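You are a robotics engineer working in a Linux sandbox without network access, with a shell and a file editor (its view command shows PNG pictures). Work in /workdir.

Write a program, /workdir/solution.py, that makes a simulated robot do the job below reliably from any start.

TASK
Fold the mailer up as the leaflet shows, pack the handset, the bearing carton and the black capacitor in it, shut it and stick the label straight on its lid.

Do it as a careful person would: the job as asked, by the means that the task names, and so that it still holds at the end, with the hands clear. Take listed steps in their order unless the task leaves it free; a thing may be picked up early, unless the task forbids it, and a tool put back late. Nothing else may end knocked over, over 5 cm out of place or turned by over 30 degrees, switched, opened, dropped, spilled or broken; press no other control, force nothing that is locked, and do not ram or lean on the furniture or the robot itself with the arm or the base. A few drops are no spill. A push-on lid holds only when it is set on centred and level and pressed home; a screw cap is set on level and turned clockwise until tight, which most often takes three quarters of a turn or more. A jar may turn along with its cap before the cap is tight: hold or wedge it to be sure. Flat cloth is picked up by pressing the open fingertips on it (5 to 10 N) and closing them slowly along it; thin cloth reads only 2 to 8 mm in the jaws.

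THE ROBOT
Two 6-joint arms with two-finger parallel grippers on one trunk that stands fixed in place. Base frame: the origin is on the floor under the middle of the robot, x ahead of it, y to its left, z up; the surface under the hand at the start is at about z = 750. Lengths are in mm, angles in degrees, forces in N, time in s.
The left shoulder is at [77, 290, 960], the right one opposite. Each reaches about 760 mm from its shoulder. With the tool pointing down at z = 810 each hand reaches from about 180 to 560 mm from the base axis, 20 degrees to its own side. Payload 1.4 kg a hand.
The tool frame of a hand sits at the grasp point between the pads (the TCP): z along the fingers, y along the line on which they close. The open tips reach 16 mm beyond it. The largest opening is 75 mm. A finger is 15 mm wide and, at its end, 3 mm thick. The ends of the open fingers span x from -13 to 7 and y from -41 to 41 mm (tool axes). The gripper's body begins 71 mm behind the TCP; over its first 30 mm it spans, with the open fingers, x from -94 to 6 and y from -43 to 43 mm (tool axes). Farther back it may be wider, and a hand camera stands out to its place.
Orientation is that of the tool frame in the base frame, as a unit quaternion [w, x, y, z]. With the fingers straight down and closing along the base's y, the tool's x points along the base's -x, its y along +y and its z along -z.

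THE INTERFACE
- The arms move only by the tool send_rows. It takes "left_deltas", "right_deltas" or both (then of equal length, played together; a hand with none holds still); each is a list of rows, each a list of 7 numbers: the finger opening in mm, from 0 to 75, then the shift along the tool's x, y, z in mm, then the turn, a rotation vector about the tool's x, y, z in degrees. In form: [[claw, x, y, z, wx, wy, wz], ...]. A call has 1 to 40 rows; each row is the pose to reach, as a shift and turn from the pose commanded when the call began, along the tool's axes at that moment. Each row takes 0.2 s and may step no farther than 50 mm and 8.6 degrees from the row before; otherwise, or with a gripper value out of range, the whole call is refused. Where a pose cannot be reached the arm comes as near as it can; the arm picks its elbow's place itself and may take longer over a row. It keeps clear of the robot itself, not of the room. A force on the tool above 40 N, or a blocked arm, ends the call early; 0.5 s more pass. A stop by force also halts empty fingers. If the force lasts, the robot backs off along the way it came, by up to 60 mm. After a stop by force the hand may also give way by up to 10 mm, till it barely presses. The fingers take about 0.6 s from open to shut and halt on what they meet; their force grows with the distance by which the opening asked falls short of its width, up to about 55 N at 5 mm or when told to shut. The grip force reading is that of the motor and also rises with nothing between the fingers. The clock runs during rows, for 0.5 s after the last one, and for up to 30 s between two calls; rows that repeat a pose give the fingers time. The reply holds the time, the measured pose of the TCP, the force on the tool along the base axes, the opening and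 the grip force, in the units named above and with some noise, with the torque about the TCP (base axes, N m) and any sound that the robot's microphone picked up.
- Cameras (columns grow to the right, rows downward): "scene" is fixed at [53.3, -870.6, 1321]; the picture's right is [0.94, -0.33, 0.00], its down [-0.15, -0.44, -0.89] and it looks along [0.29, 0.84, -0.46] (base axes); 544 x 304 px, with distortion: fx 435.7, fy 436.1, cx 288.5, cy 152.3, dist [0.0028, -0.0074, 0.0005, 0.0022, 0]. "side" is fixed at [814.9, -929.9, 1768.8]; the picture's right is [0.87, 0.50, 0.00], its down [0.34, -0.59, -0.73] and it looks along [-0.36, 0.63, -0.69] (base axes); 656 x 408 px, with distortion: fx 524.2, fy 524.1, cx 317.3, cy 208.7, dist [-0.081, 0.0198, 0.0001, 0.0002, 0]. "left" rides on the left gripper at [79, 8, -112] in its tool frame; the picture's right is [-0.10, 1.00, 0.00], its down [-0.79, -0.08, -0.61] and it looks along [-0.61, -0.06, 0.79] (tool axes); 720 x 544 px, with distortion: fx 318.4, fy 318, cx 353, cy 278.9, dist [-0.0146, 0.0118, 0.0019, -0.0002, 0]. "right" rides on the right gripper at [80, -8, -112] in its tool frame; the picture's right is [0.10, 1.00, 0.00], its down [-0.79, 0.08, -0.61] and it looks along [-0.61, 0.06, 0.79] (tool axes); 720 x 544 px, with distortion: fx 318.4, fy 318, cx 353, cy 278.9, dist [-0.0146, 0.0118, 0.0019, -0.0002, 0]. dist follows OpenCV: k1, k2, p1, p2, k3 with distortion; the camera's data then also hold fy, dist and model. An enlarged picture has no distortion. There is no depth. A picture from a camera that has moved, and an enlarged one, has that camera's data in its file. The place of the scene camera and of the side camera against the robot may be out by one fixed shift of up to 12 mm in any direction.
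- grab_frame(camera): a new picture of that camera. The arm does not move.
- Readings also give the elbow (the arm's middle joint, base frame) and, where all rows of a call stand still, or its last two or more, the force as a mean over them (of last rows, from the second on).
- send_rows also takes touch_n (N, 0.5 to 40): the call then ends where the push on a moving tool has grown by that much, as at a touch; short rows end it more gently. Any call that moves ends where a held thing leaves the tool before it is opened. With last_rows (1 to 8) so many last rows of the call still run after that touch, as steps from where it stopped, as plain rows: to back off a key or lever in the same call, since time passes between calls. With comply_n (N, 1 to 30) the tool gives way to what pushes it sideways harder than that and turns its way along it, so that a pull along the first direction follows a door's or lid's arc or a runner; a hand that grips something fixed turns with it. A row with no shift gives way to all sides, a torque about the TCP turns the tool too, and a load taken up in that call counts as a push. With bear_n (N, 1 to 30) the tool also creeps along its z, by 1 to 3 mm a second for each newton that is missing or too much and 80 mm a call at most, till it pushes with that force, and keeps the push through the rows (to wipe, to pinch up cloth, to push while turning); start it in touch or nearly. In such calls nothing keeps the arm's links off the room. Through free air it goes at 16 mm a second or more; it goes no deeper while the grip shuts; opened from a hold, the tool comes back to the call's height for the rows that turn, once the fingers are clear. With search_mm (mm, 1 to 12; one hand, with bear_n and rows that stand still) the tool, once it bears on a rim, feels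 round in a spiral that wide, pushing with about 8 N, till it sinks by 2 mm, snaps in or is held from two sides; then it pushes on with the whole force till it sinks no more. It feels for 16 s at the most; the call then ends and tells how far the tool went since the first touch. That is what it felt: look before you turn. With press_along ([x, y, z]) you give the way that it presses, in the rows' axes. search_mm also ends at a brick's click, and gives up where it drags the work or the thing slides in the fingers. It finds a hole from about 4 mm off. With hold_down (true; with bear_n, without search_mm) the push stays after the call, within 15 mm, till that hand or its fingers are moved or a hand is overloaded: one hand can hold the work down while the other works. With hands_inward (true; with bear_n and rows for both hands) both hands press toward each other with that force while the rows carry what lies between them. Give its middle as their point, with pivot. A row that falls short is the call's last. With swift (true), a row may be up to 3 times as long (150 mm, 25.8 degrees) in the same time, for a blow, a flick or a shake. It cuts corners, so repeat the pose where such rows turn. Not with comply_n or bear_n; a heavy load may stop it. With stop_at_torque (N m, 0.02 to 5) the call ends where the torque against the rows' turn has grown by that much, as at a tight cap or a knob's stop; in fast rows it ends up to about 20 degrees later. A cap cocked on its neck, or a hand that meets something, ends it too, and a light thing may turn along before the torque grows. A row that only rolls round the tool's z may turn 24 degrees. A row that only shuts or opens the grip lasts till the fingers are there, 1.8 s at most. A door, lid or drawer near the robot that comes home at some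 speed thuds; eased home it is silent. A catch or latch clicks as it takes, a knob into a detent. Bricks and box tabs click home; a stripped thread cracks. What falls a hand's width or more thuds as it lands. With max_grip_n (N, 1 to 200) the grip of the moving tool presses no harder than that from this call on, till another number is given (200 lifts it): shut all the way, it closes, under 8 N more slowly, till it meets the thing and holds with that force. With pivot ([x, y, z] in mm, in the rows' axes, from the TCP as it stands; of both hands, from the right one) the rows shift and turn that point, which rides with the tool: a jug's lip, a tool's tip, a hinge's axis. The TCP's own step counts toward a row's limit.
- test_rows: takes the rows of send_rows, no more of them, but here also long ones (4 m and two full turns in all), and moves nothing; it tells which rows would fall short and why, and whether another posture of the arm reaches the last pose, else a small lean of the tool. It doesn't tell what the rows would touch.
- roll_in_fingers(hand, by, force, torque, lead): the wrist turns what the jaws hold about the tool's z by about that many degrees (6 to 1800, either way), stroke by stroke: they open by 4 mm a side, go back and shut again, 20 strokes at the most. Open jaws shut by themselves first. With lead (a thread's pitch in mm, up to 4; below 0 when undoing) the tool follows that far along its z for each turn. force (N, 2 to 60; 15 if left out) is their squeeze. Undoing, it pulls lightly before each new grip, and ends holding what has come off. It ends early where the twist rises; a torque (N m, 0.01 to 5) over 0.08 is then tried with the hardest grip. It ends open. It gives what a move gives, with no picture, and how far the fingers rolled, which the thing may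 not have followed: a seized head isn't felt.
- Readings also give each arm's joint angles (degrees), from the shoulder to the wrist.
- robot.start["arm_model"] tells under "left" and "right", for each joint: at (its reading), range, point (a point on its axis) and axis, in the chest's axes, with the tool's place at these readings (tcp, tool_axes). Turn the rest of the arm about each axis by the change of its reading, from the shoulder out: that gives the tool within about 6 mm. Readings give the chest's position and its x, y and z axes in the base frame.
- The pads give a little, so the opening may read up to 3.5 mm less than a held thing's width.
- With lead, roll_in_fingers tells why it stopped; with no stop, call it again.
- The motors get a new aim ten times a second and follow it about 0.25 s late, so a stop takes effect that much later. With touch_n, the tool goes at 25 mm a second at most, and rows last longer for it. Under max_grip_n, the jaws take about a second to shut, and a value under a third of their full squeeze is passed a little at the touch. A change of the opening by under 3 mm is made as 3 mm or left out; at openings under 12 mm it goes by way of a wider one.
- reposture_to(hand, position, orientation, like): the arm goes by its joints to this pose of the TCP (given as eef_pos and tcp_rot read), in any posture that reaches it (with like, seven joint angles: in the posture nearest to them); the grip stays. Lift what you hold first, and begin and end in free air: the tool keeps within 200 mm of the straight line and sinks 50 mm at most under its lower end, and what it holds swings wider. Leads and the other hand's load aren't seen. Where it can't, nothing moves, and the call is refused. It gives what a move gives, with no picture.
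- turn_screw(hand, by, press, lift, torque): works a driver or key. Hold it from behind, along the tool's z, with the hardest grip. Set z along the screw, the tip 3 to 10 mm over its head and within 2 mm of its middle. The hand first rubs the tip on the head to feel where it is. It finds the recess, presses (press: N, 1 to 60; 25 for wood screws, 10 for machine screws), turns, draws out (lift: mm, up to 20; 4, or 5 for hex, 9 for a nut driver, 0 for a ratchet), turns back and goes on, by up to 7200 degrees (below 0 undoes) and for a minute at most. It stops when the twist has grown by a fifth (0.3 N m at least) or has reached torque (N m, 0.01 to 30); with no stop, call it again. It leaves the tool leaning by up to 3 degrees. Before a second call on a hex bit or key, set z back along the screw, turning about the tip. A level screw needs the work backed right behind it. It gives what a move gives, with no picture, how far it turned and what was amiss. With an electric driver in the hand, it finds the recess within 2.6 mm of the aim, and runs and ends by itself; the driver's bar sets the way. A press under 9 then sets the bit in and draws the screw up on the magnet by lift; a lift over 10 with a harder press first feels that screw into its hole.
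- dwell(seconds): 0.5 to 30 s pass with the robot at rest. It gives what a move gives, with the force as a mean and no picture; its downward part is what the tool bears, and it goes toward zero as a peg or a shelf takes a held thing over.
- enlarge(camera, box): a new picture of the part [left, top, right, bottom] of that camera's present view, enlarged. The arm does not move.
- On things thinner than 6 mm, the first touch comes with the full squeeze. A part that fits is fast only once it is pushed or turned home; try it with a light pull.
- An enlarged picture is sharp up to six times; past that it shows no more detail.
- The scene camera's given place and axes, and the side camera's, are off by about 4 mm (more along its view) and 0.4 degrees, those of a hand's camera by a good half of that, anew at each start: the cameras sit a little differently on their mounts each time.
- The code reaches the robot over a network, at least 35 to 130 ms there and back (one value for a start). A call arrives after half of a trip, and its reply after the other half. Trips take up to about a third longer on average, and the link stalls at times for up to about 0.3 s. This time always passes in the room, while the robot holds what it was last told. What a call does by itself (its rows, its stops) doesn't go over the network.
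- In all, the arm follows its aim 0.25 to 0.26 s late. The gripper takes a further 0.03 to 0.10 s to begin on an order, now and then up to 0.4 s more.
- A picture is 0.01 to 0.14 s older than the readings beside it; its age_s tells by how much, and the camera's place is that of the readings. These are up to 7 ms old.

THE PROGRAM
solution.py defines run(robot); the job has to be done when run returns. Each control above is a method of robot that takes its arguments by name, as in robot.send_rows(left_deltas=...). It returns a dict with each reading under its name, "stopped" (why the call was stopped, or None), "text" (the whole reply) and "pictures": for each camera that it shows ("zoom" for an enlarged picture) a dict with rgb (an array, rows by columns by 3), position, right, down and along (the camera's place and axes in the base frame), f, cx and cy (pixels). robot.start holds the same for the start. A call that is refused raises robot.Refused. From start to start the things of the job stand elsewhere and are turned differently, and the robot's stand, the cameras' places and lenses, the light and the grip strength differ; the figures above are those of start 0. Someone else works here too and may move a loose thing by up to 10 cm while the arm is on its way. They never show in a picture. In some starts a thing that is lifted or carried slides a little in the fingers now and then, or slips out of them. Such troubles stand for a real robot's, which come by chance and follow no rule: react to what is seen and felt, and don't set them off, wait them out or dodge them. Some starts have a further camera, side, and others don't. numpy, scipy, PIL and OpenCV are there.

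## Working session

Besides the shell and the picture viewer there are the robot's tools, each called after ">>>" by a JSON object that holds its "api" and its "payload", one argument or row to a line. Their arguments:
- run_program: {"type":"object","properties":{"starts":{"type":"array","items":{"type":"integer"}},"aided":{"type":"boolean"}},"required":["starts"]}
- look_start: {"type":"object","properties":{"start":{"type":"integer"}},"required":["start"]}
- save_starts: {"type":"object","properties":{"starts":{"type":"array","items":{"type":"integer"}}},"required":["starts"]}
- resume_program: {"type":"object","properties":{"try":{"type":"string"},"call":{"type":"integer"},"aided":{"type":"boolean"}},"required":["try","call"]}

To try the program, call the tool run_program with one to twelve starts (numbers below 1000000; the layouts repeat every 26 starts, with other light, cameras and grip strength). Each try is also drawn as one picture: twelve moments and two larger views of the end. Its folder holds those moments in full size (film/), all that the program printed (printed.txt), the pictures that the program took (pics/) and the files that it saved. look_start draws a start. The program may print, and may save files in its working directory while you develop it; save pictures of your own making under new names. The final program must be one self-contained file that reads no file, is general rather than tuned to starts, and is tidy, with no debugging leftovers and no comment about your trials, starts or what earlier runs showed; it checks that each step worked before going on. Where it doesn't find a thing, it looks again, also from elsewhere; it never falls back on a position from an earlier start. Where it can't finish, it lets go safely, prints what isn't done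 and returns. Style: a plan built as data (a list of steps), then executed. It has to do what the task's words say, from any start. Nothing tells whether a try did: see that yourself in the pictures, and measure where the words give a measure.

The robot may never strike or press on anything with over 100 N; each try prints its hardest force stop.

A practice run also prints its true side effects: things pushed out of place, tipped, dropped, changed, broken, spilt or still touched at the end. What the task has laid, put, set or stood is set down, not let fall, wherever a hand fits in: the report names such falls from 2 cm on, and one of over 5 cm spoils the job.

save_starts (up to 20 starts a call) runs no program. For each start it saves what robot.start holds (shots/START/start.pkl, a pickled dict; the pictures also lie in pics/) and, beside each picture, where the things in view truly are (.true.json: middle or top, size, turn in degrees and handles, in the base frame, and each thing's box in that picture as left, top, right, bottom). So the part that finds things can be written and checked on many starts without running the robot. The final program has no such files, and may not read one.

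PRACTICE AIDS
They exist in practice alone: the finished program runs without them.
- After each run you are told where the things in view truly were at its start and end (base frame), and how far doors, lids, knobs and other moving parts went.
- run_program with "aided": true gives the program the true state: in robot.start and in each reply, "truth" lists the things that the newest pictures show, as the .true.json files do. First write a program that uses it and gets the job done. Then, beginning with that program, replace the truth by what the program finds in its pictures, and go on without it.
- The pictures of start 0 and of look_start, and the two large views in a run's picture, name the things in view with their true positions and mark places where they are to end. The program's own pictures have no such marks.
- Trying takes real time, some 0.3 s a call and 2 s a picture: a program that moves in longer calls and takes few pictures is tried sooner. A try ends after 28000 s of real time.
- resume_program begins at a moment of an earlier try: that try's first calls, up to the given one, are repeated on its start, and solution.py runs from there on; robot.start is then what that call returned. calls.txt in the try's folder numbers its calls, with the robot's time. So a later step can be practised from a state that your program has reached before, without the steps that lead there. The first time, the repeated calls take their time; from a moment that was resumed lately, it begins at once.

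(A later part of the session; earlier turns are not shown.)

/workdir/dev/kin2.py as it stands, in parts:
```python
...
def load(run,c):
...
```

```bash
cd /workdir && cat sol/80_fold.py
```

```text
# ---------------------------------------------------------------------------- lifting the blank off the board

OVERHANG = 35
SEESAW_TILT = 17
FIRST_BEND = 64
PIN_LEAVES = 125
WING_SPOT = (186, 120)


def overhang(cell, floor):
    """How far the front wall's right corner stands out over the board's edge."""
    return cell.edge - apply(floor, (-118, -83, 0))[0]


def ready_to_tip(cell, floor):
    return abs(overhang(cell, floor) - OVERHANG) < 8 and -24 < yaw_of(floor) < 3


@lru_cache(maxsize=None)
def blank_rim():
    """Points on the flat blank's outline that a fingertip can stand beside, and the outward directions."""
    points, outward = (np.vstack(part) for part in zip(*map(panel_edges, PANELS)))
    covered = lambda spots: np.any([inside(panel[3], spots) for panel in PANELS.values()], axis=0)
    along = np.cross(UP, outward)
    rim = ~covered(points + 4 * outward)
    free = rim.copy()
    for sideways in (-14, 0, 14):
        free &= covered(points - 3 * outward + sideways * along)
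        for out in (5, 18, 30):
            free &= ~covered(points + out * outward + sideways * along)
    return points[rim], points[free], outward[free]


def slide_room(cell, floor, pivot, angle):
    """How near the blank comes to anything else while it turns about a pivot."""
    things = [apply(T, block_cloud((-l / 2, l / 2), (-w / 2, w / 2), (0, 0), 15))
              for name, T in cell.items.items() for l, w, _ in [ITEMS[name][0]]]
    things = np.vstack(things + [apply(cell.label, block_cloud(*FEEDER[:2], (0, 0), 15))])[:, :2]
    rooms = []
    for part in np.linspace(0, angle, int(abs(angle) / 6) + 2)[1:]:
        moved = about(pivot, rz(part)) @ floor
        rim = apply(moved, blank_rim()[0][::2])[:, :2]
        rooms += [np.linalg.norm(rim[:, None] - things, axis=2).min(), cell.edge + BOARD_DEPTH + 25 - rim[:, 0].max(),
                  rim[:, 0].min() - cell.edge + 90]
    return min(rooms)


def turns_that_ready(cell, floor):
    """Turns about a point of the blank that leave it ready to be tipped: (cost, pivot, angle)."""
    spots = [(0, 198), (0, 160), (0, 110), (0, 50), (0, -50), (0, -110), (0, -160), (0, -198), (-90, 105), (-90, 0),
             (87, 105), (87, 0), (87, -105), (185, 105), (185, 0), (185, -105)]
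    turns = []
    for pivot in apply(floor, np.c_[spots, np.full(len(spots), CARD / 2)]):
        angles = np.arange(-20, 0, 0.25) - yaw_of(floor)
        misses = np.array([abs(overhang(cell, about(pivot, rz(a)) @ floor) - OVERHANG) for a in angles])
        if misses.min() < 2 and pivot[0] > cell.edge + 25:
            angle = angles[misses.argmin()]
            room = slide_room(cell, floor, pivot, angle)
            end = about(pivot, rz(angle)) @ floor
            cost = max(0, 25 - room) ** 2 / 10 + 0.5 * abs(yaw_of(end) + 10) + 0.05 * abs(end[1, 3]) + 0.1 * abs(angle)
            turns.append((cost, pivot, angle))
    return sorted(turns, key=lambda turn_: turn_[0])


def turns_toward_ready(cell):
    """The turns to try next, best first; where one will not do, the first of two."""
    floor = cell.mailer.floor
    turns = turns_that_ready(cell, floor)
    if turns and turns[0][0] < 25:
        return turns
    for spot, yaw in product(product((-30, 30, 87, 150), (-60, 0, 60)), (-35, -20, 0, 12)):
        pivot, angle = apply(floor, (*spot, CARD / 2)), yaw - yaw_of(floor)
        second = turns_that_ready(cell, about(pivot, rz(angle)) @ floor) if abs(angle) > 4 else []
        if second:
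            cost = max(0, 25 - slide_room(cell, floor, pivot, angle)) ** 2 / 10 + 0.1 * abs(angle)
            turns.append((8 + cost + second[0][0], pivot, angle))
    return sorted(turns, key=lambda turn_: turn_[0])


def plan_turn(cell, pivot, angle):
    """Which hand pushes the blank's edge to turn it, its poses, and the ways that it pushes."""
    _, points, outward = blank_rim()
    points, outward = apply(cell.mailer.floor, points), outward @ cell.mailer.floor[:3, :3].T
    ways = np.sign(angle) * np.cross(UP, points - pivot)
    levers = np.linalg.norm(ways, axis=1)
    square = -(ways * outward).sum(1) / levers
    motions = [about(pivot, rz(a)) for a in np.linspace(0, angle, int(abs(angle) / 12) + 2)]
    for i in np.argsort(-square ** 4 * np.minimum(levers, 300))[:40:3]:
        spots = [apply(motion, (*points[i, :2], BOARD_Z)) for motion in motions]
        pushes = [-motion[:3, :3] @ outward[i] for motion in motions]
        if square[i] < 0.8 or min(spot[0] for spot in spots) < cell.edge + 20:
            continue
        hand = 'left' if np.mean(spots, axis=0)[1] > pivot[1] else 'right'

        def place(rotation, k):
            j = max(0, k - 2)
            T = standing(spots[j], rotation)
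            T = pose(-pushes[j] * (((apply(T, FINGER_ENDS) - spots[j]) @ pushes[j]).max() + 9 * (k < 2))) @ T
            return raised(T, 25 * (k == 0)) if abs(rotation[:, 2] @ pushes[j]) < 0.4 else None

        rotations = leaning(cell, (0, 15, 30))
        scenes = [cell.obstacles(hand, without=('other hand',))] * (len(spots) + 2)
        try:
            poses = cell.choose(hand, rotations, place, scenes, change=swivel_costs(rotations),
                                penalties=np.array([10 * (1 + R[2, 2]) for R in rotations]))
        except Trouble:
            continue
        return hand, poses[1:], pushes, pin_pose(cell, OTHER[hand], [pivot], without=('other hand',))
    raise Trouble('no edge of the blank can be pushed')


def look_at_flat_blank(cell, hand, doubt=(15, 15, 0.3, 0.2, 0.2, 5)):
    cell.travel(hand, cell.vantage(hand, cell.mailer.point('floor', 0, 40 * SIGN[hand]), 300))
    cell.look([hand], floor_doubt=doubt)


def slide_to_edge(cell):
    """Turn the blank about a fingertip until its right front corner stands out over the board's edge."""
    for _ in range(6):
        if ready_to_tip(cell, cell.mailer.floor):
            return
        for _, pivot, angle in turns_toward_ready(cell)[:12]:
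            try:
                hand, poses, pushes, pin = plan_turn(cell, pivot, angle)
                break
            except Trouble:
                continue
        else:
            break
        come_down(cell, OTHER[hand], pin, 7)
        come_down(cell, hand, poses[0], 4)
        force = 3.0
        cell.glide(hand, poses[1:], force * np.array(pushes) - 4 * UP, 50)
        for _ in range(2):
            force = float(np.clip(force + 0.8 * cell.push_force(hand, pushes[-1]), 1, 10))
            cell.glide(hand, poses[-1:], force * pushes[-1] - 4 * UP, 50)
        lift_off(cell, hand)
        lift_off(cell, OTHER[hand])
        cell.mailer = cell.mailer.moved(about(pivot, rz(angle)))
        park(cell, OTHER[hand])
        look_at_flat_blank(cell, hand)
    raise Trouble('the blank cannot be slid to the edge of the board')


def tipped(cell, tilt):
    return cell.mailer.moved(about((cell.edge, 0, BOARD_Z), ry(-tilt)))


def tip_blank(cell):
    """Press the overhanging corner down, so that the lid rises off the board."""
    spot = (-108, -72, CARD / 2)
    flat, high = cell.mailer, tipped(cell, SEESAW_TILT)
    T = pin_pose(cell, 'right', [flat.point('front', *spot)], [high], leans=(0, 12, 24, 34), without=('other hand',))
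    cell.travel('left', cell.vantage('left', high.point('lid', 130, 60), 280, heading=-70, lean=40, mailer=tipped(cell, 30)))
    come_down(cell, 'right', T, 1)
    lowered = pose(high.point('front', *spot) - flat.point('front', *spot)) @ T
    push_through(cell, 'right', [lowered], [-4 * UP], speed=20)
    cell.mailer = high
    cell.look(['left'], floor_doubt=(8, 8, 10, 2, 7, 3))


def laid_flat(cell):
    """The tipped blank with its floor back on the board."""
    normal = cell.mailer.floor[:3, 2]
    back = about((cell.edge, cell.mailer.floor[1, 3], BOARD_Z), turn(np.degrees(np.cross(normal, UP))))
    floor = back @ cell.mailer.floor
    return Mailer(lying(*floor[:2, 3], yaw_of(floor)), cell.mailer.angles)


def hinged(flat, angle):
    """The blank swung up about its front crease."""
    return Mailer(flat.floor @ about(PANELS['front'][1], ry(-angle)), flat.angles | {'front': angle})


def take_wing(cell):
    """Take the raised blank by its left wing."""
    flat = laid_flat(cell)
    states = [cell.mailer, hinged(flat, 30), hinged(flat, FIRST_BEND)]
    grip = pinch_poses(cell, 'left', 'left wing', WING_SPOT, states, range(-100, -39, 5), [27], [-1], 75, ('other hand',))[1]
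    pinch(cell, 'left', grip, 75)
    cell.mailer = cell.mailer.folded({'left wing': 27})
    lift_off(cell, 'right')


def bend_front_wall(cell):
    """Hold the front wall down and swing the rest up, so that the wall will stand off the board."""
    flat, follow = laid_flat(cell), holding(cell, 'left', 'left wing')
    states = [hinged(flat, angle) for angle in spaced(16, FIRST_BEND, 12)]
    poses = [follow(state) for state in states]
    cell.glide('left', poses[:1])
    cell.mailer = states[0]
    spots = [flat.point('front', -68, y, CARD / 2) for y in (45, 25)]
    come_down(cell, 'right', pin_pose(cell, 'right', spots, states, beside=swept_by(cell, 'left', poses)), PIN_FORCE + 2)
    cell.glide('left', poses[1:], [2.5 * state.floor[:3, 2] for state in states[1:]], wait=3)
    cell.glide('left', poses[:0:-1], ZERO, 90)
    lift_off(cell, 'right')
    cell.mailer = states[1]


def carry(cell, hand, panel, wish, suits=lambda place: True, lift=35):
    """Carry the mailer by a held panel to the free place that is nearest to a wish (x, y, yaw) and suits."""
    arm, start, follow = cell.arms[hand], cell.mailer, holding(cell, hand, panel)
    here = (*start.floor[:2, 3], start.yaw())
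    moved = lambda place: start.moved(lying(*place) @ inv(lying(*here)))
    things = cKDTree(cell.obstacles(hand, without=('other hand', *PANELS)))
    cloud = apply(inv(lying(*here)), thinned(np.vstack([start.cloud(), Mailer(lying(*here), start.angles).cloud()]), 10))
    room = lambda floor: things.query(apply(floor, cloud), distance_upper_bound=30)[0].min()
    places = [here] + [place for place in product(wish[0] + np.arange(-45, 46, 15), here[1] + np.arange(-120, 121, 15),
                                                  wish[2] + np.arange(-12, 13, 6)) if place[0] > cell.edge + 75]
    costs = [abs(np.subtract(place, wish)) @ (1, 0.4, 1) + 3 * max(0, 30 - room(lying(*place))) + 20 * (place != here)
             for place in places]
    for _, place in sorted(zip(costs, places))[:60]:
        floors = [raised(blend(lying(*here), lying(*place), t), lift) for t in np.linspace(0, 1, 6)] + [lying(*place)]
        poses = [follow(start.moved(floor @ inv(lying(*here)))) for floor in floors] if place != here else []
        if all(joint_margin(arm.readings_for(T)) > 4 and room(floor) > 12 for T, floor in zip(poses, floors)) and suits(place):
            if poses:
                cell.glide(hand, poses, ZERO, 80)
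            cell.mailer = moved(place)
            return
    raise Trouble('there is no good place for the mailer')


def back_swing(cell, mailer, start, end, opening=0):
    """The states in which the back wall is folded over, and the poses of the hand that holds the wing."""
    states = stages(mailer.folded({'back': start}), 'back', PIN_LEAVES, 16)
    states += stages(states[-1], 'back', end, 10)[1:]
    return states, pinch_poses(cell, 'left', 'left wing', WING_SPOT, states, range(-135, -104, 10), range(-30, 41, 10),
                               [-1], opening, ('other hand',))


def carry_blank(cell):
    """Carry the blank to where both hands have room to work on it."""
    def suits(place):
        try:
            return back_swing(cell, Mailer(lying(*place), cell.mailer.angles), FIRST_BEND, overfold(92))
        except Trouble:
            return False

    watch(cell, 'right')
    carry(cell, 'left', 'left wing', (425, 0, 0), suits)
    watch(cell, 'right')
    cell.look(['right'], {'front': 5, 'back': 3, 'lid': 3}, (8, 8, 8, 3, 3, 3))


def floor_points(cell, *spots):
    return [cell.mailer.point('floor', x, y, CARD / 2) for x, y in spots]


def pin_under_lid(cell):
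    states = stages(cell.mailer.folded({'back': 70}), 'back', PIN_LEAVES, 10)
    points = floor_points(cell, (5, -50), (0, -68), (-10, -60), (-20, -60))
    return pin_pose(cell, 'right', points, states, (35, 43, 51), (-0.5, -1, 1))


def bend_back_wall(cell):
    """Press the floor down and swing the wing up as far as this grip allows."""
    high, follow = cell.mailer, holding(cell, 'left', 'left wing')
    front = high.point('floor', -56, 0)
    flat = Mailer(lying(*front[:2], high.yaw()) @ pose((56, 0, 0)), high.angles)
    lowering = [Mailer(blend(high.floor, flat.floor, t), flat.angles | {'back': 32 * t}) for t in (0.33, 0.67, 1)]
    cell.mailer = lowering[-1]
    T = pin_under_lid(cell)
    cell.mailer = high
    presses = [pose(apply(state.floor @ inv(flat.floor), apply(T, TIP)) - apply(T, TIP)) @ T for state in (high, *lowering)]
    cell.travel('right', raised(presses[0], 25), 0)
    cell.glide('right', presses[:1])
    cell.drive({'right': cell.path_through('right', presses[1:], -8 * UP),
                'left': cell.path_through('left', [follow(state) for state in lowering])}, 40)
    cell.glide('right', [T], -PIN_FORCE * UP)
    states = stages(lowering[-1], 'back', FIRST_BEND, 12)[1:]
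    cell.glide('left', [follow(state) for state in states], [3.4 * state.poses['lid'][:3, 2] for state in states])
    cell.mailer = states[-1]
    snap(cell, 'swung', ('side',)); tipinfo(cell, 'left'); tipinfo(cell, 'right')


def raise_back_wall(cell):
    """Shift the grip and fold the lid far over the floor; the finger that holds the floor leaves on the way."""
    states, poses = back_swing(cell, cell.mailer, FIRST_BEND, overfold(90))
    cell.grip('left', 14)
    cell.glide('left', poses[:1], 3 * states[0].poses['lid'][:3, 2])
    cell.grip('left', 0, PINCH_FORCE + 10, 1.2)
    snap(cell, 'regrasped', ('side',)); tipinfo(cell, 'left'); tipinfo(cell, 'right')
    pinned = sum(state.angles['back'] <= PIN_LEAVES for state in states)
    forces = [3.8 * state.poses['lid'][:3, 2] - 2 * UP for state in states]
    cell.glide('left', poses[1:pinned], forces[1:pinned])
    cell.mailer = states[pinned - 1]
    snap(cell, 'pin leaves', ('side',)); tipinfo(cell, 'left'); tipinfo(cell, 'right')
    T = cell.arms['right'].target()
    cell.glide('right', [T, backed(raised(T, 8), 110)], ZERO, 90)
    cell.mailer = states[-1]
    watch(cell, 'right')
    snap(cell, 'unpinned')
    cell.glide('left', poses[pinned:], -5 * UP, wait=1)
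    snap(cell, 'over', ('scene', 'side', 'right')); tipinfo(cell, 'left')
    cell.wait(4)
    rest = sum(state.angles['back'] < 86 for state in states)
    cell.glide('left', poses[rest:][::-1], ZERO)
    cell.mailer = states[rest].folded({'left wing': 0})
    let_go(cell, 'left')
    cell.mailer = cell.mailer.folded({'back': 88})
    watch(cell, 'left')
    cell.look(HANDS, {'back': 10, 'lid': 6, 'left wing': 12})


def raise_front_wall(cell):
    states = stages(cell.mailer, 'front', overfold(87))
    T = pin_pose(cell, 'left', floor_points(cell, (26, 35)), states, (14, 20, 26, 34), (0, 1, 1))
    come_down(cell, 'left', T, PIN_FORCE + 2)
    sweep(cell, 'right', 'front', (-98, -50), overfold(87), 87)
    lift_off(cell, 'left')
    watch(cell, 'right')
    watch(cell, 'left')
    cell.look(HANDS, {'front': 10, 'back': 3, 'left front ear': 10, 'right front ear': 10})


def hold_box(cell, hand):
    """Pinch the front wall on the hand's own side and press the box onto the board."""
    s = SIGN[hand]
    states = [cell.mailer, tilted(cell.mailer, OTHER[hand], CURL[0][0])]
    grip = pinch_poses(cell, hand, 'front', (-102, 32 * s), states, -s * np.arange(25, 51, 5), [89], opening=30)[1]
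    pinch(cell, hand, grip)
    cell.glide(hand, [grip], -PIN_FORCE * UP)
    cell.mailer = cell.mailer.folded({'front': 89})
    cell.look([hand], {'front': 3})


def release_box(cell, hand):
    cell.glide(hand, [cell.arms[hand].target()], ZERO)
    let_go(cell, hand)
    watch(cell, hand)
    cell.look(HANDS, {'front': 3, 'back': 3, 'lid': 3})


def shift_box(cell):
    """Draw the box away from the label's feeder, so that the right hand gets under its flap."""
    cell.glide('left', [cell.arms['left'].target()], ZERO)
    carry(cell, 'left', 'front', (425, max(0, cell.label[1, 3] + 390), 0), lift=4)
    cell.glide('left', [cell.arms['left'].target()], -PIN_FORCE * UP)
    watch(cell, 'right')
    cell.look(HANDS, {'front': 3, 'back': 3, 'lid': 3})


def fold_ear(cell, side, wall):
    ear = f'{side} {wall} ear'
    spot = (69 if wall == 'back' else -73, 120 * SIDES[side])
    least = 83 if cell.mailer.angles[f'{OTHER[side]} inner'] > 45 else 77
    sweep(cell, side, ear, spot, overfold(88), 88, yielding={'back': least} if wall == 'back' else {})
    watch(cell, side)
    cell.look(HANDS, {ear: 12, 'back': 3, 'front': 2})


def square_back_wall(cell, side):
    """A folded wall gives easily backward; push it upright again by the lid's wing."""
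    wing = f'{side} wing'
    states = stages(cell.mailer, 'back', 95, 10)
    forces = [1.2 * state.poses[wing][:3, 2] for state in states]
    poses = sweep_poses(cell, side, wing, (180, 100 * SIDES[side]), states, (45, 57, 70), forces=forces)
    cell.travel(side, poses[0], 0)
    cell.glide(side, poses[1:3])
    cell.glide(side, poses[3:], forces[1:], 40, wait=0.6)
    cell.mailer = states[-1]
    snap(cell, 'squared'); tipinfo(cell, side)
    cell.glide(side, poses[-2::-1], ZERO)
    cell.mailer = cell.mailer.folded({'back': 86})
    watch(cell, side)
    cell.look(HANDS, {'back': 6, 'lid': 5, wing: 8})


CURL = ((11, 0, 0), (7, 9, 7), (3, 18, 13), (0, 28, 20), (0, 45, 28), (0, 62, 34), (0, 78, 38), (0, 90, 42))
ROLL = ((42, 52, 14), (70, 54, 14), (92, 54, 14), (112, 48, 12), (135, 38, 7), (157, 22, 0))


def tilted(mailer, side, angle):
    """The box with one side raised."""
    s = SIDES[side]
    return Mailer(mailer.floor @ about((0, -87 * s, 0), rx(s * angle)), mailer.angles)


def curled(mailer, side, outer, inner):
    return mailer.folded({f'{side} outer': outer, f'{side} top': inner / 2, f'{side} inner': inner / 2})


def roll_poses(cell, side):
    """How the jaws straddle a raised wall while one finger rolls its inner wall over; the last pose squeezes it."""
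    s, box = SIDES[side], cell.mailer
    states = [curled(box, side, 90, inner) for inner, _, _ in ROLL] + [curled(box, side, 90, 180)]
    handled = tuple(f'{side} {part}' for part in ('outer', 'top', 'inner', 'front ear', 'back ear'))

    def place(lean, k):
        R = box.floor[:3, :3] @ rx(-s * ROLL[k][2] if k < len(ROLL) else 0) @ aim(0, lean, 0)
        if k == len(ROLL):
            return standing(box.point('floor', 0, 83.5 * s, 22), R)
        touch = standing(states[k].point(f'{side} inner', 0, 191 * s, -CARD / 2), R, -states[k].poses[f'{side} inner'][:3, 2])
        return touch @ pose((0, s * ROLL[k][1] / 2, 0))

    return states, cell.choose(side, range(8, 37, 4), place, [cell.obstacles(side, state, handled) for state in states],
                               [opening for _, opening, _ in ROLL] + [10], forces=ZERO)


def seat_tabs(cell, hand, T):
    """Squeeze the rolled wall shut and slide the fingers down it till both tabs click into the floor."""
    wanted = cell.clicks + 2
    for squeeze in (7, 10, 7, 12):
        cell.arms[hand].opening = 0
        insist(cell, hand, T, ZERO, 20, wait=1.2, max_grip_n=15)
        snap(cell, 'squeezed', (OTHER[hand],)); tipinfo(cell, hand)
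        insist(cell, hand, raised(T, -14), -1.8 * squeeze * UP, 15, wait=0.6, max_grip_n=squeeze)
        snap(cell, 'slid', (OTHER[hand],)); tipinfo(cell, hand)
        cell.glide(hand, [cell.arms[hand].tool()], ZERO)
        if cell.clicks >= wanted:
            return
        cell.grip(hand, 16)
        cell.glide(hand, [raised(T, 4)])
    raise Trouble('the tabs do not click into the floor')


def roll_side(cell, side):
    """Tilt the box to get a finger under the flap, curl the flap in over the ears and squeeze it home."""
    holder, s, box, panel = OTHER[side], SIDES[side], cell.mailer, f'{side} inner'
    follow, inward = holding(cell, holder, 'front', True), -s * box.floor[:3, 1]
    resistance = lambda states: np.array([state.poses[panel][:3, 2] * (1 + state.angles[panel] / 14) for state in states])
    rolled, rolls = roll_poses(cell, side)
    states = [tilted(curled(box, side, outer, inner), side, tilt) for tilt, outer, inner in CURL]
    lowered, forces = sum(tilt > 0 for tilt, _, _ in CURL), resistance(states)
    cell.glide(holder, [follow(box), follow(states[0])], ZERO)
    cell.settle(holder)
    cell.mailer = states[0].folded({f'{holder} outer': max(CURL[0][0] / 2, box.angles[f'{holder} outer'])})
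    cell.look(HANDS, {'front': 3}, (3, 3, 4, 4, 4, 2))
    poses = sweep_poses(cell, side, panel, (0, 191 * s), states, forces=forces, ending=rolls[0][:3, :3])
    cell.travel(side, poses[0], 0)
    cell.glide(side, poses[1:3])
    cell.drive({side: cell.path_through(side, poses[3:lowered + 3], forces[1:lowered + 1]),
                holder: cell.path_through(holder, [follow(state) for state in states[1:lowered + 1]])}, 40)
    cell.glide(holder, [follow(box)], -PIN_FORCE * UP)
    cell.glide(side, poses[lowered + 3:], forces[lowered + 1:])
    drift = pose((cell.arms[holder].tip() - apply(follow(box), TIP)) * (1, 1, 0))
    cell.mailer = states[-1].moved(drift)
    cell.look([holder], {f'{side} top': 8, panel: 8}, (3, 3, 0.3, 0.2, 0.2, 2))
    drift = cell.mailer.floor @ inv(box.floor)
    snap(cell, 'upright', ()); tipinfo(cell, side)
    forces = resistance(rolled) + 2.5 * inward
    cell.arms[side].opening = 13
    for k, (inner, opening, _) in enumerate(ROLL):
        insist(cell, side, drift @ rolls[k], forces[k] if inner < 120 else -3 * UP, 40, opening=opening)
    cell.glide(holder, [cell.arms[holder].tool()], -2 * UP)
    cell.mailer = rolled[-1].moved(drift)
    seat_tabs(cell, side, drift @ rolls[-1])
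    let_go(cell, side, 30, 75)
    watch(cell, side)
    cell.look(HANDS, {f'{side} outer': 3, f'{side} inner': 8, 'back': 2, 'lid': 3})
```

```bash
cd /workdir && cat mk.py dev/harness.py dev/dry.py dev/dry2.py dev/v.py dev/lib.py; ls exp dev; nproc
```

```text
"""mk.py [final] [stop=K] [from=RUN:K] [extra.py ...] -> solution.py"""
import sys,glob,pickle
a=sys.argv[1:]; out='\n\n'.join(open(f).read() for f in sorted(glob.glob('/workdir/sol/*.py')))
if 'final' not in a:
    o=dict(x.split('=') for x in a if '=' in x); R=None
    if 'from' in o:
        r,k=o['from'].split(':'); R=(r,int(k)); f=glob.glob('/workdir/runs/%s_*/ck%02d.pkl'%R)[0]
        print('resume try',f.split('/')[-2],'call',pickle.load(open(f,'rb'))['n'])
    out+=open('/workdir/dev/harness.py').read()+'\nRESUME=%r\nSTOP=%s\n'%(R,o.get('stop'))
    for x in a:
        if x.endswith('.py'): out+=open(x).read()
compile(out,'s','exec'); open('/workdir/solution.py','w').write(out)


# ======== dev harness
import pickle, time, traceback, glob, os
np.set_printoptions(precision=1, suppress=True, linewidth=220)
class Spy:
    def __init__(s, robot, n=0):
        s._r=robot; s.start=robot.start; s.Refused=robot.Refused; s.n=n; s.truth=robot.start.get('truth'); s.clock=0; s.pic=None; s.log=[]
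    def __getattr__(s, name):
        f=getattr(s._r,name)
        def call(**k):
            r=f(**k); s.n+=1
            if r.get('truth') is not None: s.truth=r['truth']
            s.clock=r.get('clock',s.clock)
            if r.get('pictures'): s.pic=list(r['pictures'].values())[0]
            for key in r:
                if 'sound' in key or 'heard' in key: print('   SOUND',s.n,key,r[key])
            if name=='send_rows':
                t=r['text'].split('clock')[0].strip()
                if t or r['stopped']: print('   TEXT',s.n,r['stopped'],t[:400])
                if 'out of reach' in r['text']: print('   REACH',s.n,r['text'][r['text'].index('out of reach')-11:][:200].split('\n')[0])
                s.log.append((s.n,{a:b for a,b in r.items() if a not in('pictures',)}))
            return r
        return call
def state_of(cell):
    d=dict(cell.__dict__); d.pop('robot'); d['arms']={h:dict(a.__dict__) for h,a in cell.arms.items()}
    d['mailer']=None if cell.mailer is None else (cell.mailer.floor,cell.mailer.angles); return d
def restore(cell,d):
    d=dict(d); arms={}; d.setdefault('clicks',0)
    for h,a in d['arms'].items(): arms[h]=Arm(h); arms[h].__dict__.update(a)
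    d['arms']=arms; d['mailer']=d['mailer'] and Mailer(*d['mailer']); cell.__dict__.update(d)
TNAME={'front wall':'front','back wall':'back','lid':'lid','tuck flap':'tuck'}
def true_state(cell):
    fl=None; ang={}
    for t in cell.robot.truth or []:
        n=t['name']
        if n=='mailer': fl=(np.array(t['centre']),t['yaw']+90,t['tilt'])
        elif n.startswith('mailer ') and 'now' in t:
            k=n[7:]; k=TNAME.get(k,k).replace(' outer wall',' outer').replace(' inner wall',' inner').replace(' wall top',' top').replace(' lid wing',' wing'); ang[k]=t['now']
    return fl,ang
def short(n): return ''.join(w[0] for w in n.split()).upper() if ' ' in n else n
def report(cell,tag=''):
    m=cell.mailer; fl,ang=true_state(cell); s='   [%d t%.0f %s]'%(cell.robot.n,cell.robot.clock,tag)
    if m is not None:
        s+=' M %s yaw %.1f'%(m.floor[:3,3],m.yaw())
        if fl is not None:
            W=getattr(cell,'to_world',np.eye(4)); s+=' (true %s %.0f tilt %s)'%(apply(W,fl[0]),wrap(fl[1]+yaw_of(W)),fl[2])
        s+=' '+' '.join('%s %.0f/%s'%(short(n),m.angles.get(n,-999),'%.0f'%ang[n] if n in ang else '?') for n in list(CREASES)+[k for k in ang if k not in CREASES] if abs(m.angles.get(n,9))>2.5 or abs(ang.get(n,0))>2.5)
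    print(s)
def tipinfo(cell,h,tag=''):
    a=cell.arms[h]; print('   [%d %s] %s tip(m) %s miss %s F %s w %.1f'%(cell.robot.n,tag,h[0],apply(inv(cell.mailer.floor),a.tip()),cell.miss(h),a.force,a.width))
_view=Cell.view
def spy_view(cell,camera):
    v=_view(cell,camera)
    if isinstance(cell.robot,Spy):
        st=state_of(cell); st.pop('fixed')
        pickle.dump(dict(pic=cell.robot.pic,camera=v.camera,clear=np.packbits(v.clear),name=camera,state=st,truth=cell.robot.truth),open('v%04d.pkl'%cell.robot.n,'wb'))
    return v
Cell.view=spy_view
def snap(cell,tag='',cams=('scene','side')):
    for c in cams:
        if c in HANDS or c in cell.fixed: cell.view(c)
    report(cell,tag)
def run(robot):
    k0=0
    if RESUME:
        run_,k0=RESUME; ck=pickle.load(open(glob.glob('/workdir/runs/%s_*/ck%02d.pkl'%(run_,k0))[0],'rb'))
        cell=Cell.__new__(Cell); restore(cell,ck['state']); cell.robot=Spy(robot,ck['n'])
    else: cell=Cell(Spy(robot))
    for k,(what,action,*args) in list(enumerate(PLAN))[k0:STOP]:
        t=time.time(); c=time.process_time(); print('== %d %s (call %d)'%(k,what,cell.robot.n))
        try: action(cell,*args)
        except Exception as e:
            print('FAILED',repr(e)); print(''.join(traceback.format_exc().splitlines(True)[-9:-1:2]))
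            try: snap(cell,'fail',('scene','side','left','right'))
            except Exception as e: print(repr(e))
            break
        finally: pickle.dump(cell.robot.log,open('log.pkl','wb'))
        if action is calibrate_arms:
            fl,_=true_state(cell)
            if fl is not None: cell.to_world=cell.mailer.floor@inv(lying(fl[0][0],fl[0][1],fl[1]))
        report(cell,'real %.0f cpu %.0f'%(time.time()-t,time.process_time()-c))
        pickle.dump(dict(state=state_of(cell),n=cell.robot.n),open('ck%02d.pkl'%(k+1),'wb'))
# dry.py first_step last_step layouts...   kinematic dry run without physics or pictures
exec(open('/workdir/dev/lib.py').read())
class Fake:
    n=0; clock=0; truth=None
    def __init__(s,st): s.start=st; s.T={h:rpose(st,h) for h in HANDS}; s.w={h:75 for h in HANDS}
    def reply(s):
        r={'stopped':None,'text':'','heard':'click'}
        for h in HANDS:
            q=Rotation.from_matrix(s.T[h][:3,:3]).as_quat(); r[h+'_eef_pos']=s.T[h][:3,3]; r[h+'_tcp_rot']=q[[3,0,1,2]]; r[h+'_gripper_width']=s.w[h]; r[h+'_ft_force']=[0,0,0]
        return r
    def test_rows(s,**k): return {'text':'every row'}
    def dwell(s,seconds): s.clock+=seconds; return s.reply()
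    def send_rows(s,**k):
        s.n+=1
        for h in HANDS:
            if h+'_deltas' in k:
                rows=k[h+'_deltas']; P=[np.eye(4)]+[pose(d[1:4],turn(d[4:7])) for d in rows]
                g=np.array([gap(a,b) for a,b in zip(P,P[1:])]); assert (g.max(0)<(50,8.6)).all(),g
                s.T[h]=s.T[h]@P[-1]; s.w[h]=rows[-1][0]; n=len(rows)
        s.clock+=.2*n+.7
        return s.reply()
def fake_cell(s):
    T=things(s); c=Cell(Fake(start(s))); M=T['mailer']; c.mailer=Mailer(lying(*M['centre'][:2],M['yaw']+90)); L=T['label']['centre']
    c.label=pose(L); c.edge=L[0]-178.; c.unseen=np.zeros((0,3))
    c.items={n:pose((*T[n]['centre'][:2],BOARD_Z),rz(T[n]['yaw']+(90 if n=='handset' else 0))) for n in ITEMS}
    for h in ('right','left'): park(c,h)
    return c
Cell.look=lambda s,cams,ad=None,floor_doubt=None,**k:{n:0 for n in ad or {}}
snap=tipinfo=lambda *a,**k:0
Cell.view=lambda s,c:None
spot_item=spot_label=lambda *a,**k:True
_grip=Cell.grip
def grip(s,hand,opening,force=200,wait=0.6):
    w=_grip(s,hand,opening,force,wait)
    if force==ITEM_GRIP: return ITEMS[min(s.items,key=lambda n:np.linalg.norm(s.items[n][:3,3]-s.arms[hand].tip()))][0][1]-1
    return max(w,1.5)
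Cell.grip=grip
Cell.miss=lambda s,h:np.zeros(3)
def describe(T,M=None):
    z=T[:3,2]; lean=np.degrees(np.arccos(-z[2])); hd=np.degrees(np.arctan2(z[1],z[0])) if lean>1 else 0
    return 'h%.0f l%.0f s%.0f'%(hd,lean,yaw_of(pose(rotation=aim(hd,lean,0).T@T[:3,:3]))*-1)
_choose=Cell.choose; SHOTS=[]
def choose(s,hand,options,place,scenes,opening=0,change=None,penalties=0.,forces=None):
    k=dict(change=change,penalties=penalties,forces=forces)
    a=s.arms[hand]; O=np.broadcast_to(opening,len(scenes))
    try: P=_choose(s,hand,options,place,scenes,opening,**k)
    except Trouble:
        if VERBOSE:
            pen=np.broadcast_to(k.get('penalties',0.),(len(scenes),len(options)))
            for j,c in enumerate(scenes):
                Ts=[T for i,o in enumerate(options) if np.isfinite(pen[j,i]) for T in [place(o,j)] if T is not None]
                R=[(s.room(hand,q,c,O[j],True),joint_margin(q),T) for T in Ts for q in [a.readings_for(T)] if joint_margin(q)>3]; R.sort(key=lambda r:-r[0])
                print('      scene',j,'allowed',len(Ts),'reach',len(R),'room',sum(r[0]>3 for r in R),['%s r%.0f m%.0f'%(describe(r[2]),r[0],r[1]) for r in R[:4]])
        raise
    if VERBOSE:
        print('    ',hand[0],' | '.join('%s r%.0f m%.0f'%(describe(T),s.room(hand,a.readings_for(T),c,o,True),joint_margin(a.readings_for(T))) for T,c,o in zip(P,scenes,O)))
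    SHOTS.append([(hand,T,c,o) for T,c,o in zip(P,scenes,O)])
    return P
Cell.choose=choose
def draw(c,hand,T,cloud,opening,eye=(-500,-600,600),centre=None,W=500,f=1100):
    a=c.arms[hand]; centre=c.mailer.floor[:3,3]+(0,0,70) if centre is None else centre; z=-unit(eye); x=unit(np.cross(z,UP)); C=pose(centre+eye,np.array([x,np.cross(z,x),z]).T)
    v=View.__new__(View); v.camera=C; v.focal=np.array([f,f]); v.centre=np.array([W/2,W*.4]); v.lens=np.zeros(5); im=np.full((int(W*.8),W,3),255,np.uint8)
    for P,col in ((SHELF,(200,200,200)),(cloud,(40,110,190)),(spaced((c.edge,-500,762),(c.edge,500,762),4),(0,160,0))):
        for u in v.project(P): cv2.circle(im,(int(u[0]),int(u[1])),1,col,-1)
    for part in a.shape(opening).parts: cv2.polylines(im,[cv2.convexHull(v.project(apply(T,part)).astype(np.int32))],True,(0,0,0),1)
    cv2.polylines(im,[v.project(np.array([F[:3,3] for F in a.frames(a.readings_for(T))[:5]])).astype(np.int32)],False,(200,0,0),2)
    return im
VERBOSE=False
def dry(s,k0,k1,prepare=None):
    t=time.time(); os.makedirs('/workdir/dev/st',exist_ok=True)
    if k0>3:
        f='/workdir/dev/st/%d_%d.pkl'%(s,k0)
        if not os.path.exists(f): print(s,'no state'); return
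        c=Cell.__new__(Cell); st,clock=pickle.load(open(f,'rb')); restore(c,st); c.robot=Fake(start(s)); c.robot.clock=clock
        c.robot.T={h:a.command for h,a in c.arms.items()}; c.robot.w={h:a.width for h,a in c.arms.items()}
    else: c=fake_cell(s)
    if prepare: prepare(c)
    for k,(what,action,*args) in list(enumerate(PLAN))[k0:k1+1]:
        if VERBOSE: print('  ',k,what)
        try: action(c,*args)
        except Trouble as e:
            print(s,'FAILED',k,what,e,[f.name for f in traceback.extract_tb(e.__traceback__)][1:],c.mailer.floor[:2,3],round(c.mailer.yaw()),flush=True)
            for f in glob.glob('/workdir/dev/st/%d_*.pkl'%s):
                if int(f[:-4].split('_')[-1])>k: os.remove(f)
            return c
        pickle.dump((state_of(c),c.robot.clock),open('/workdir/dev/st/%d_%d.pkl'%(s,k+1),'wb'))
    print(s,'ok t%.0f cpu %.0f'%(c.robot.clock,time.time()-t),c.mailer.floor[:3,3],round(c.mailer.yaw()),flush=True); return c
if __name__=='__main__':
    L=[int(a) for a in sys.argv[3:]] or range(26); VERBOSE=len(L)<4
    for s in L: dry(s,int(sys.argv[1]),int(sys.argv[2]))
# dry2.py run ck last [extra.py]: kinematic dry run from a checkpoint
import sys
args=sys.argv[1:]; __name__='x'
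exec(open('/workdir/dev/dry.py').read())
for f in args[3:]: exec(open(f).read())
VERBOSE=True
c=load_cell(args[0],int(args[1])); c.robot=Fake(start(4)); c.robot.T={h:a.command for h,a in c.arms.items()}; c.robot.w={h:a.width for h,a in c.arms.items()}
for k,(what,action,*a) in list(enumerate(PLAN))[int(args[1]):int(args[2])+1]:
    t=time.time(); print('  ',k,what)
    try: action(c,*a)
    except Trouble as e:
        print('FAILED',k,what,e,[f.name for f in traceback.extract_tb(e.__traceback__)][1:]); break
    print('      cpu %.0f t %.0f'%(time.time()-t,c.robot.clock))
# v.py run cols width [o] n n n-m ...   (o: overlay belief)
exec(open('/workdir/dev/lib.py').read())
r=sys.argv[1]; a=sys.argv[4:]; N=view_numbers(r); sel=[]
for x in a:
    if x=='o': continue
    if x.startswith('-'): sel+=N[int(x):]
    elif '-' in x: lo,hi=map(int,x.split('-')); sel+=[n for n in N if lo<=n<=hi]
    else: sel.append(int(x))
ims=[]
for n in sel:
    v,c=load_view(r,n); ims.append(label_im(overlay(v,c.mailer) if 'o' in a else v.raw[:,:,::-1].copy(),'%d %s'%(n,v.name)))
sheet(ims,int(sys.argv[2]),int(sys.argv[3])); print(sel)
import glob,pickle,json,sys,time
for f in sorted(glob.glob('/workdir/sol/*.py')): exec(compile(open(f).read(),f,'exec'))
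np.set_printoptions(precision=2,suppress=True,linewidth=200)
def things(s):
    T={}
    for f in glob.glob(f'/workdir/shots/{s}/pics/*.true.json'):
        for t in json.load(open(f))['things']: T[t['name']]=t
    return T
def start(s): return pickle.load(open(f'/workdir/shots/{s}/start.pkl','rb'))
def rpose(r,h):
    w,x,y,z=r[h+'_tcp_rot']; return pose(r[h+'_eef_pos'],Rotation.from_quat([x,y,z,w]).as_matrix())
def overlay(v,m,path=None):
    im=(v.rgb[:,:,::-1]*(0.6+0.4*v.clear[...,None])).clip(0,255).astype(np.uint8).copy()
    pts,px,n,pan,bk=expected_edges(v,m)
    for u,b in zip(px,bk): cv2.circle(im,(int(round(u[0]*4)),int(round(u[1]*4))),4,(255,0,0) if b else (0,0,255),-1,8,2)
    if path: cv2.imwrite(path,im)
    return im
exec(open('/workdir/dev/harness.py').read().split('def run(robot)')[0].replace('Cell.view=spy_view',''))
np.set_printoptions(precision=1,suppress=True,linewidth=200)
def rundir(r): return glob.glob('/workdir/runs/%s*'%r)[0]
def load_cell(r,k):
    c=Cell.__new__(Cell); restore(c,pickle.load(open(rundir(r)+'/ck%02d.pkl'%k,'rb'))['state']); return c
def load_view(r,n):
    d=pickle.load(open(rundir(r)+'/v%04d.pkl'%n,'rb')); v=View(d['pic'],d['camera'],(1,.2) if d['name'] in HANDS else (1,.08))
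    v.clear=np.unpackbits(d['clear'])[:v.clear.size].reshape(v.clear.shape); c=Cell.__new__(Cell); restore(c,d['state']); v.name=d['name']; v.raw=d['pic']['rgb']
    class R: truth=d['truth']
    c.robot=R; return v,c
def view_numbers(r): return sorted(int(f[-8:-4]) for f in glob.glob(rundir(r)+'/v*.pkl'))
def sheet(ims,cols,W,path='/workdir/dev/m.png'):
    ims=[cv2.resize(i,(W,int(i.shape[0]*W/i.shape[1])),interpolation=cv2.INTER_AREA) for i in ims]; rows=[]
    for i in range(0,len(ims),cols):
        r=ims[i:i+cols]; H=max(a.shape[0] for a in r)
        rows.append(np.hstack([np.pad(a,((0,H-a.shape[0]),(0,0),(0,0))) for a in r]+[np.zeros((H,W,3),np.uint8)]*(cols-len(r))))
    cv2.imwrite(path,np.vstack(rows))
def label_im(im,t):
    im=np.ascontiguousarray(im); cv2.putText(im,t,(4,24),0,.8,(0,0,255),2); return im
dev:
arm0.py
col.py
dry.py
dry2.py
dryA.txt
dryB.txt
ff.py
geo.py
harness.py
kin1.py
kin2.py
kin3.py
lg.py
lib.py
m.png
mont.py
n.png
pnp.py
probe.py
probe2.py
probe3.py
probe4.py
probe5.py
rect.py
shots.py
st
stiff.py
summ.py
t1.py
t2.py
t3.py
t4.py
t5.py
tips.py
v.py

exp:
e1.py
e10.py
e11.py
e12.py
e13.py
e2.py
e20.py
e3.py
e4.py
e5.py
e6.py
e7.py
e8.py
e9.py
p1.py
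s1.py
2
```

```bash
cd /workdir && ls runs | tail -12; ls runs/043_start4 | head -50; ls runs/043_start4/film; ls pics | head; cat exp/e20.py; python3 - <<'E'
import json,glob
for f in glob.glob('/workdir/shots/4/pics/*side.true.json')+glob.glob('/workdir/shots/4/pics/*scene.true.json'):
    d=json.load(open(f)); print(f, [k for k in d if k!='things'])
    for t in d['things']: print(t)
    break
E
```

```text
032_start4
033_start4
034_start4
035_start4
036_start4
037_start4
038_start4
039_start4
040_start4
041_start4
042_start4
043_start4
calls.txt
ck24.pkl
ck25.pkl
ck26.pkl
ck27.pkl
film
film.png
log.pkl
pics
printed.txt
solution.py
v0538.pkl
v0551.pkl
v0566.pkl
v0573.pkl
v0576.pkl
v0589.pkl
v0604.pkl
v0611.pkl
v0614.pkl
v0627.pkl
v0642.pkl
v0649.pkl
00_466s.png
01_492s.png
02_492s.png
03_518s.png
04_518s.png
05_545s.png
06_545s.png
07_574s.png
08_574s.png
09_607s.png
10_607s.png
11_638s.png

def zoom(cell, cam, point, half, name):
    v = cell.view(cam); u = v.project(np.array([point]))[0]
    box = [float(x) for x in (u[0]-half, u[1]-half*.75, u[0]+half, u[1]+half*.75)]
    p = cell.robot.enlarge(camera=cam, box=box)['pictures']['zoom']
    pickle.dump((p, v.camera, cell.mailer.floor), open(name + '.pkl', 'wb')); cv2.imwrite(name + '.png', p['rgb'][:, :, ::-1])
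def fine(cell, tag):
    cell.view('right'); cell.view('left'); a = true_state(cell)[1]
    print('   ', tag, {k: a.get(k) for k in ('left outer', 'left top', 'left inner', 'front', 'back')})
def probe(cell):
    cell.look(HANDS, {'front': 3, 'back': 3})
    m = cell.mailer
    zoom(cell, 'right', m.point('floor', 25, 81), 45, 'z0'); fine(cell, 'rest')
    T = standing(m.point('floor', -5, 81.5, 63.5), aim(m.yaw(), 30, 0))
    cell.travel('left', raised(T, 25), 0); cell.glide('left', [raised(T, 4)]); cell.settle('left', 0.7, 3)
    for f in (4, 10, 18):
        cell.glide('left', [T, T], [ZERO, -f * UP], 30, wait=0.6); tipinfo(cell, 'left'); fine(cell, 'press %d' % f)
    zoom(cell, 'right', m.point('floor', 25, 81), 45, 'z1')
    lift_off(cell, 'left'); fine(cell, 'lifted')
    cell.travel('left', cell.vantage('left', m.point('floor', 0, 190), 260))
    release_box(cell, 'right')
    m = cell.mailer
    cell.travel('right', cell.vantage('right', m.point('floor', 0, -150), 190, heading=0, lean=15))
    zoom(cell, 'right', m.point('floor', 30, -212), 50, 'z2')
    zoom(cell, 'right', m.point('floor', 30, -82), 50, 'z3')
PLAN[16:] = [('probe', probe)]
/workdir/shots/4/pics/000_side.true.json ['time_s']
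{'name': 'mailer', 'centre': [437.0, 10.0, 763.0], 'size': [171.0, 112.0, 2.0], 'yaw': -90.0, 'tilt': 0, 'foot_top_z': [762.0, 764.0], 'box': [277, 220, 364, 285]}
{'name': 'handset', 'centre': [420.0, 396.0, 770.0], 'size': [36.0, 88.0, 17.0], 'yaw': -44.0, 'tilt': 0, 'foot_top_z': [762.0, 779.0], 'box': [394, 165, 428, 177]}
{'name': 'mailer inside', 'top': [441.0, 10.0, 764.0], 'size': [132.0, 86.0], 'yaw': -90.0}
{'name': 'bearing carton', 'centre': [320.0, 214.0, 770.0], 'size': [44.0, 44.0, 17.0], 'yaw': 106.0, 'tilt': 0, 'foot_top_z': [762.0, 779.0], 'box': [329, 176, 352, 195]}
{'name': 'black capacitor', 'centre': [486.0, 304.0, 771.0], 'size': [55.0, 30.0, 18.0], 'yaw': -36.0, 'tilt': 0, 'foot_top_z': [762.0, 780.0], 'box': [402, 187, 421, 204]}
{'name': 'label', 'centre': [477.0, -310.0, 837.0], 'size': [100.0, 100.0, 0.0], 'yaw': -90.0, 'tilt': 0, 'foot_top_z': [836.0, 838.0], 'box': [175, 298, 256, 368]}
{'name': 'mailer right front ear', 'centre': [352.0, -98.0, 763.0], 'handles': [[355.0, -117.0, 763.0]], 'moves': 'turns', 'axis': [-1.0, 0.0, 0.0], 'pivot': [349.0, -73.0, 763.0], 'now': -0.0, 'shut_open': [90.0, 0.0], 'box': [247, 245, 277, 270]}
{'name': 'mailer front wall', 'centre': [350.0, 10.0, 763.0], 'moves': 'turns', 'axis': [0.0, 1.0, 0.0], 'pivot': [381.0, 10.0, 763.0], 'now': 0.0, 'shut_open': [90.0, 0.0], 'box': [259, 210, 327, 258]}
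{'name': 'mailer left front ear', 'centre': [352.0, 118.0, 763.0], 'handles': [[355.0, 137.0, 763.0]], 'moves': 'turns', 'axis': [1.0, 0.0, 0.0], 'pivot': [349.0, 93.0, 763.0], 'now': -0.0, 'shut_open': [90.0, 0.0], 'box': [309, 203, 339, 220]}
{'name': 'mailer left inner wall', 'centre': [437.0, 193.0, 763.0], 'handles': [[437.0, 216.0, 763.0]], 'moves': 'turns', 'axis': [1.0, 0.0, 0.0], 'pivot': [437.0, 163.0, 763.0], 'now': -0.0, 'shut_open': [90.0, 0.0], 'box': [346, 196, 394, 227]}
{'name': 'mailer left wall top', 'centre': [437.0, 160.0, 763.0], 'moves': 'turns', 'axis': [1.0, 0.0, 0.0], 'pivot': [437.0, 158.0, 763.0], 'now': -0.0, 'shut_open': [90.0, 0.0], 'box': [345, 208, 381, 228]}
{'name': 'mailer left outer wall', 'centre': [437.0, 127.0, 763.0], 'moves': 'turns', 'axis': [1.0, 0.0, 0.0], 'pivot': [437.0, 96.0, 763.0], 'now': 0.0, 'shut_open': [90.0, 0.0], 'box': [328, 208, 381, 243]}
{'name': 'mailer right outer wall', 'centre': [437.0, -107.0, 763.0], 'moves': 'turns', 'axis': [-1.0, 0.0, 0.0], 'pivot': [437.0, -76.0, 763.0], 'now': 0.0, 'shut_open': [90.0, 0.0], 'box': [255, 259, 314, 303]}
{'name': 'mailer right wall top', 'centre': [437.0, -140.0, 763.0], 'moves': 'turns', 'axis': [-1.0, 0.0, 0.0], 'pivot': [437.0, -138.0, 763.0], 'now': -0.0, 'shut_open': [90.0, 0.0], 'box': [255, 275, 292, 303]}
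{'name': 'mailer right inner wall', 'centre': [437.0, -173.0, 763.0], 'handles': [[437.0, -196.0, 763.0]], 'moves': 'turns', 'axis': [-1.0, 0.0, 0.0], 'pivot': [437.0, -143.0, 763.0], 'now': -0.0, 'shut_open': [90.0, 0.0], 'box': [234, 276, 290, 322]}
{'name': 'mailer left back ear', 'centre': [522.0, 118.0, 763.0], 'handles': [[518.0, 137.0, 763.0]], 'moves': 'turns', 'axis': [1.0, 0.0, 0.0], 'pivot': [524.0, 93.0, 763.0], 'now': 0.0, 'shut_open': [90.0, 0.0], 'box': [364, 232, 392, 256]}
```

```bash
cd /workdir && python3 - <<'E'
import json,glob
T={}
for f in glob.glob('/workdir/shots/4/pics/*.true.json'):
    for t in json.load(open(f))['things']: T[t['name']]=t
for n,t in T.items():
    if 'lid' in n or 'tuck' in n or 'back wall' in n or not n.startswith('mailer'): print({k:v for k,v in t.items() if k!='box'})
E
ls dev/*.png pics runs/*/pics | grep -i leaf | head; ls runs/001*/ runs/002*/ | head -40
```

```text
{'name': 'handset', 'centre': [420.0, 396.0, 770.0], 'size': [36.0, 88.0, 17.0], 'yaw': -44.0, 'tilt': 0, 'foot_top_z': [762.0, 779.0]}
{'name': 'bearing carton', 'centre': [320.0, 214.0, 770.0], 'size': [44.0, 44.0, 17.0], 'yaw': 106.0, 'tilt': 0, 'foot_top_z': [762.0, 779.0]}
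{'name': 'black capacitor', 'centre': [486.0, 304.0, 771.0], 'size': [55.0, 30.0, 18.0], 'yaw': -36.0, 'tilt': 0, 'foot_top_z': [762.0, 780.0]}
{'name': 'label', 'centre': [477.0, -310.0, 837.0], 'size': [100.0, 100.0, 0.0], 'yaw': -90.0, 'tilt': 0, 'foot_top_z': [836.0, 838.0]}ls: cannot access 'runs/001*/': No such file or directory
ls: cannot access 'runs/002*/': No such file or directory
```

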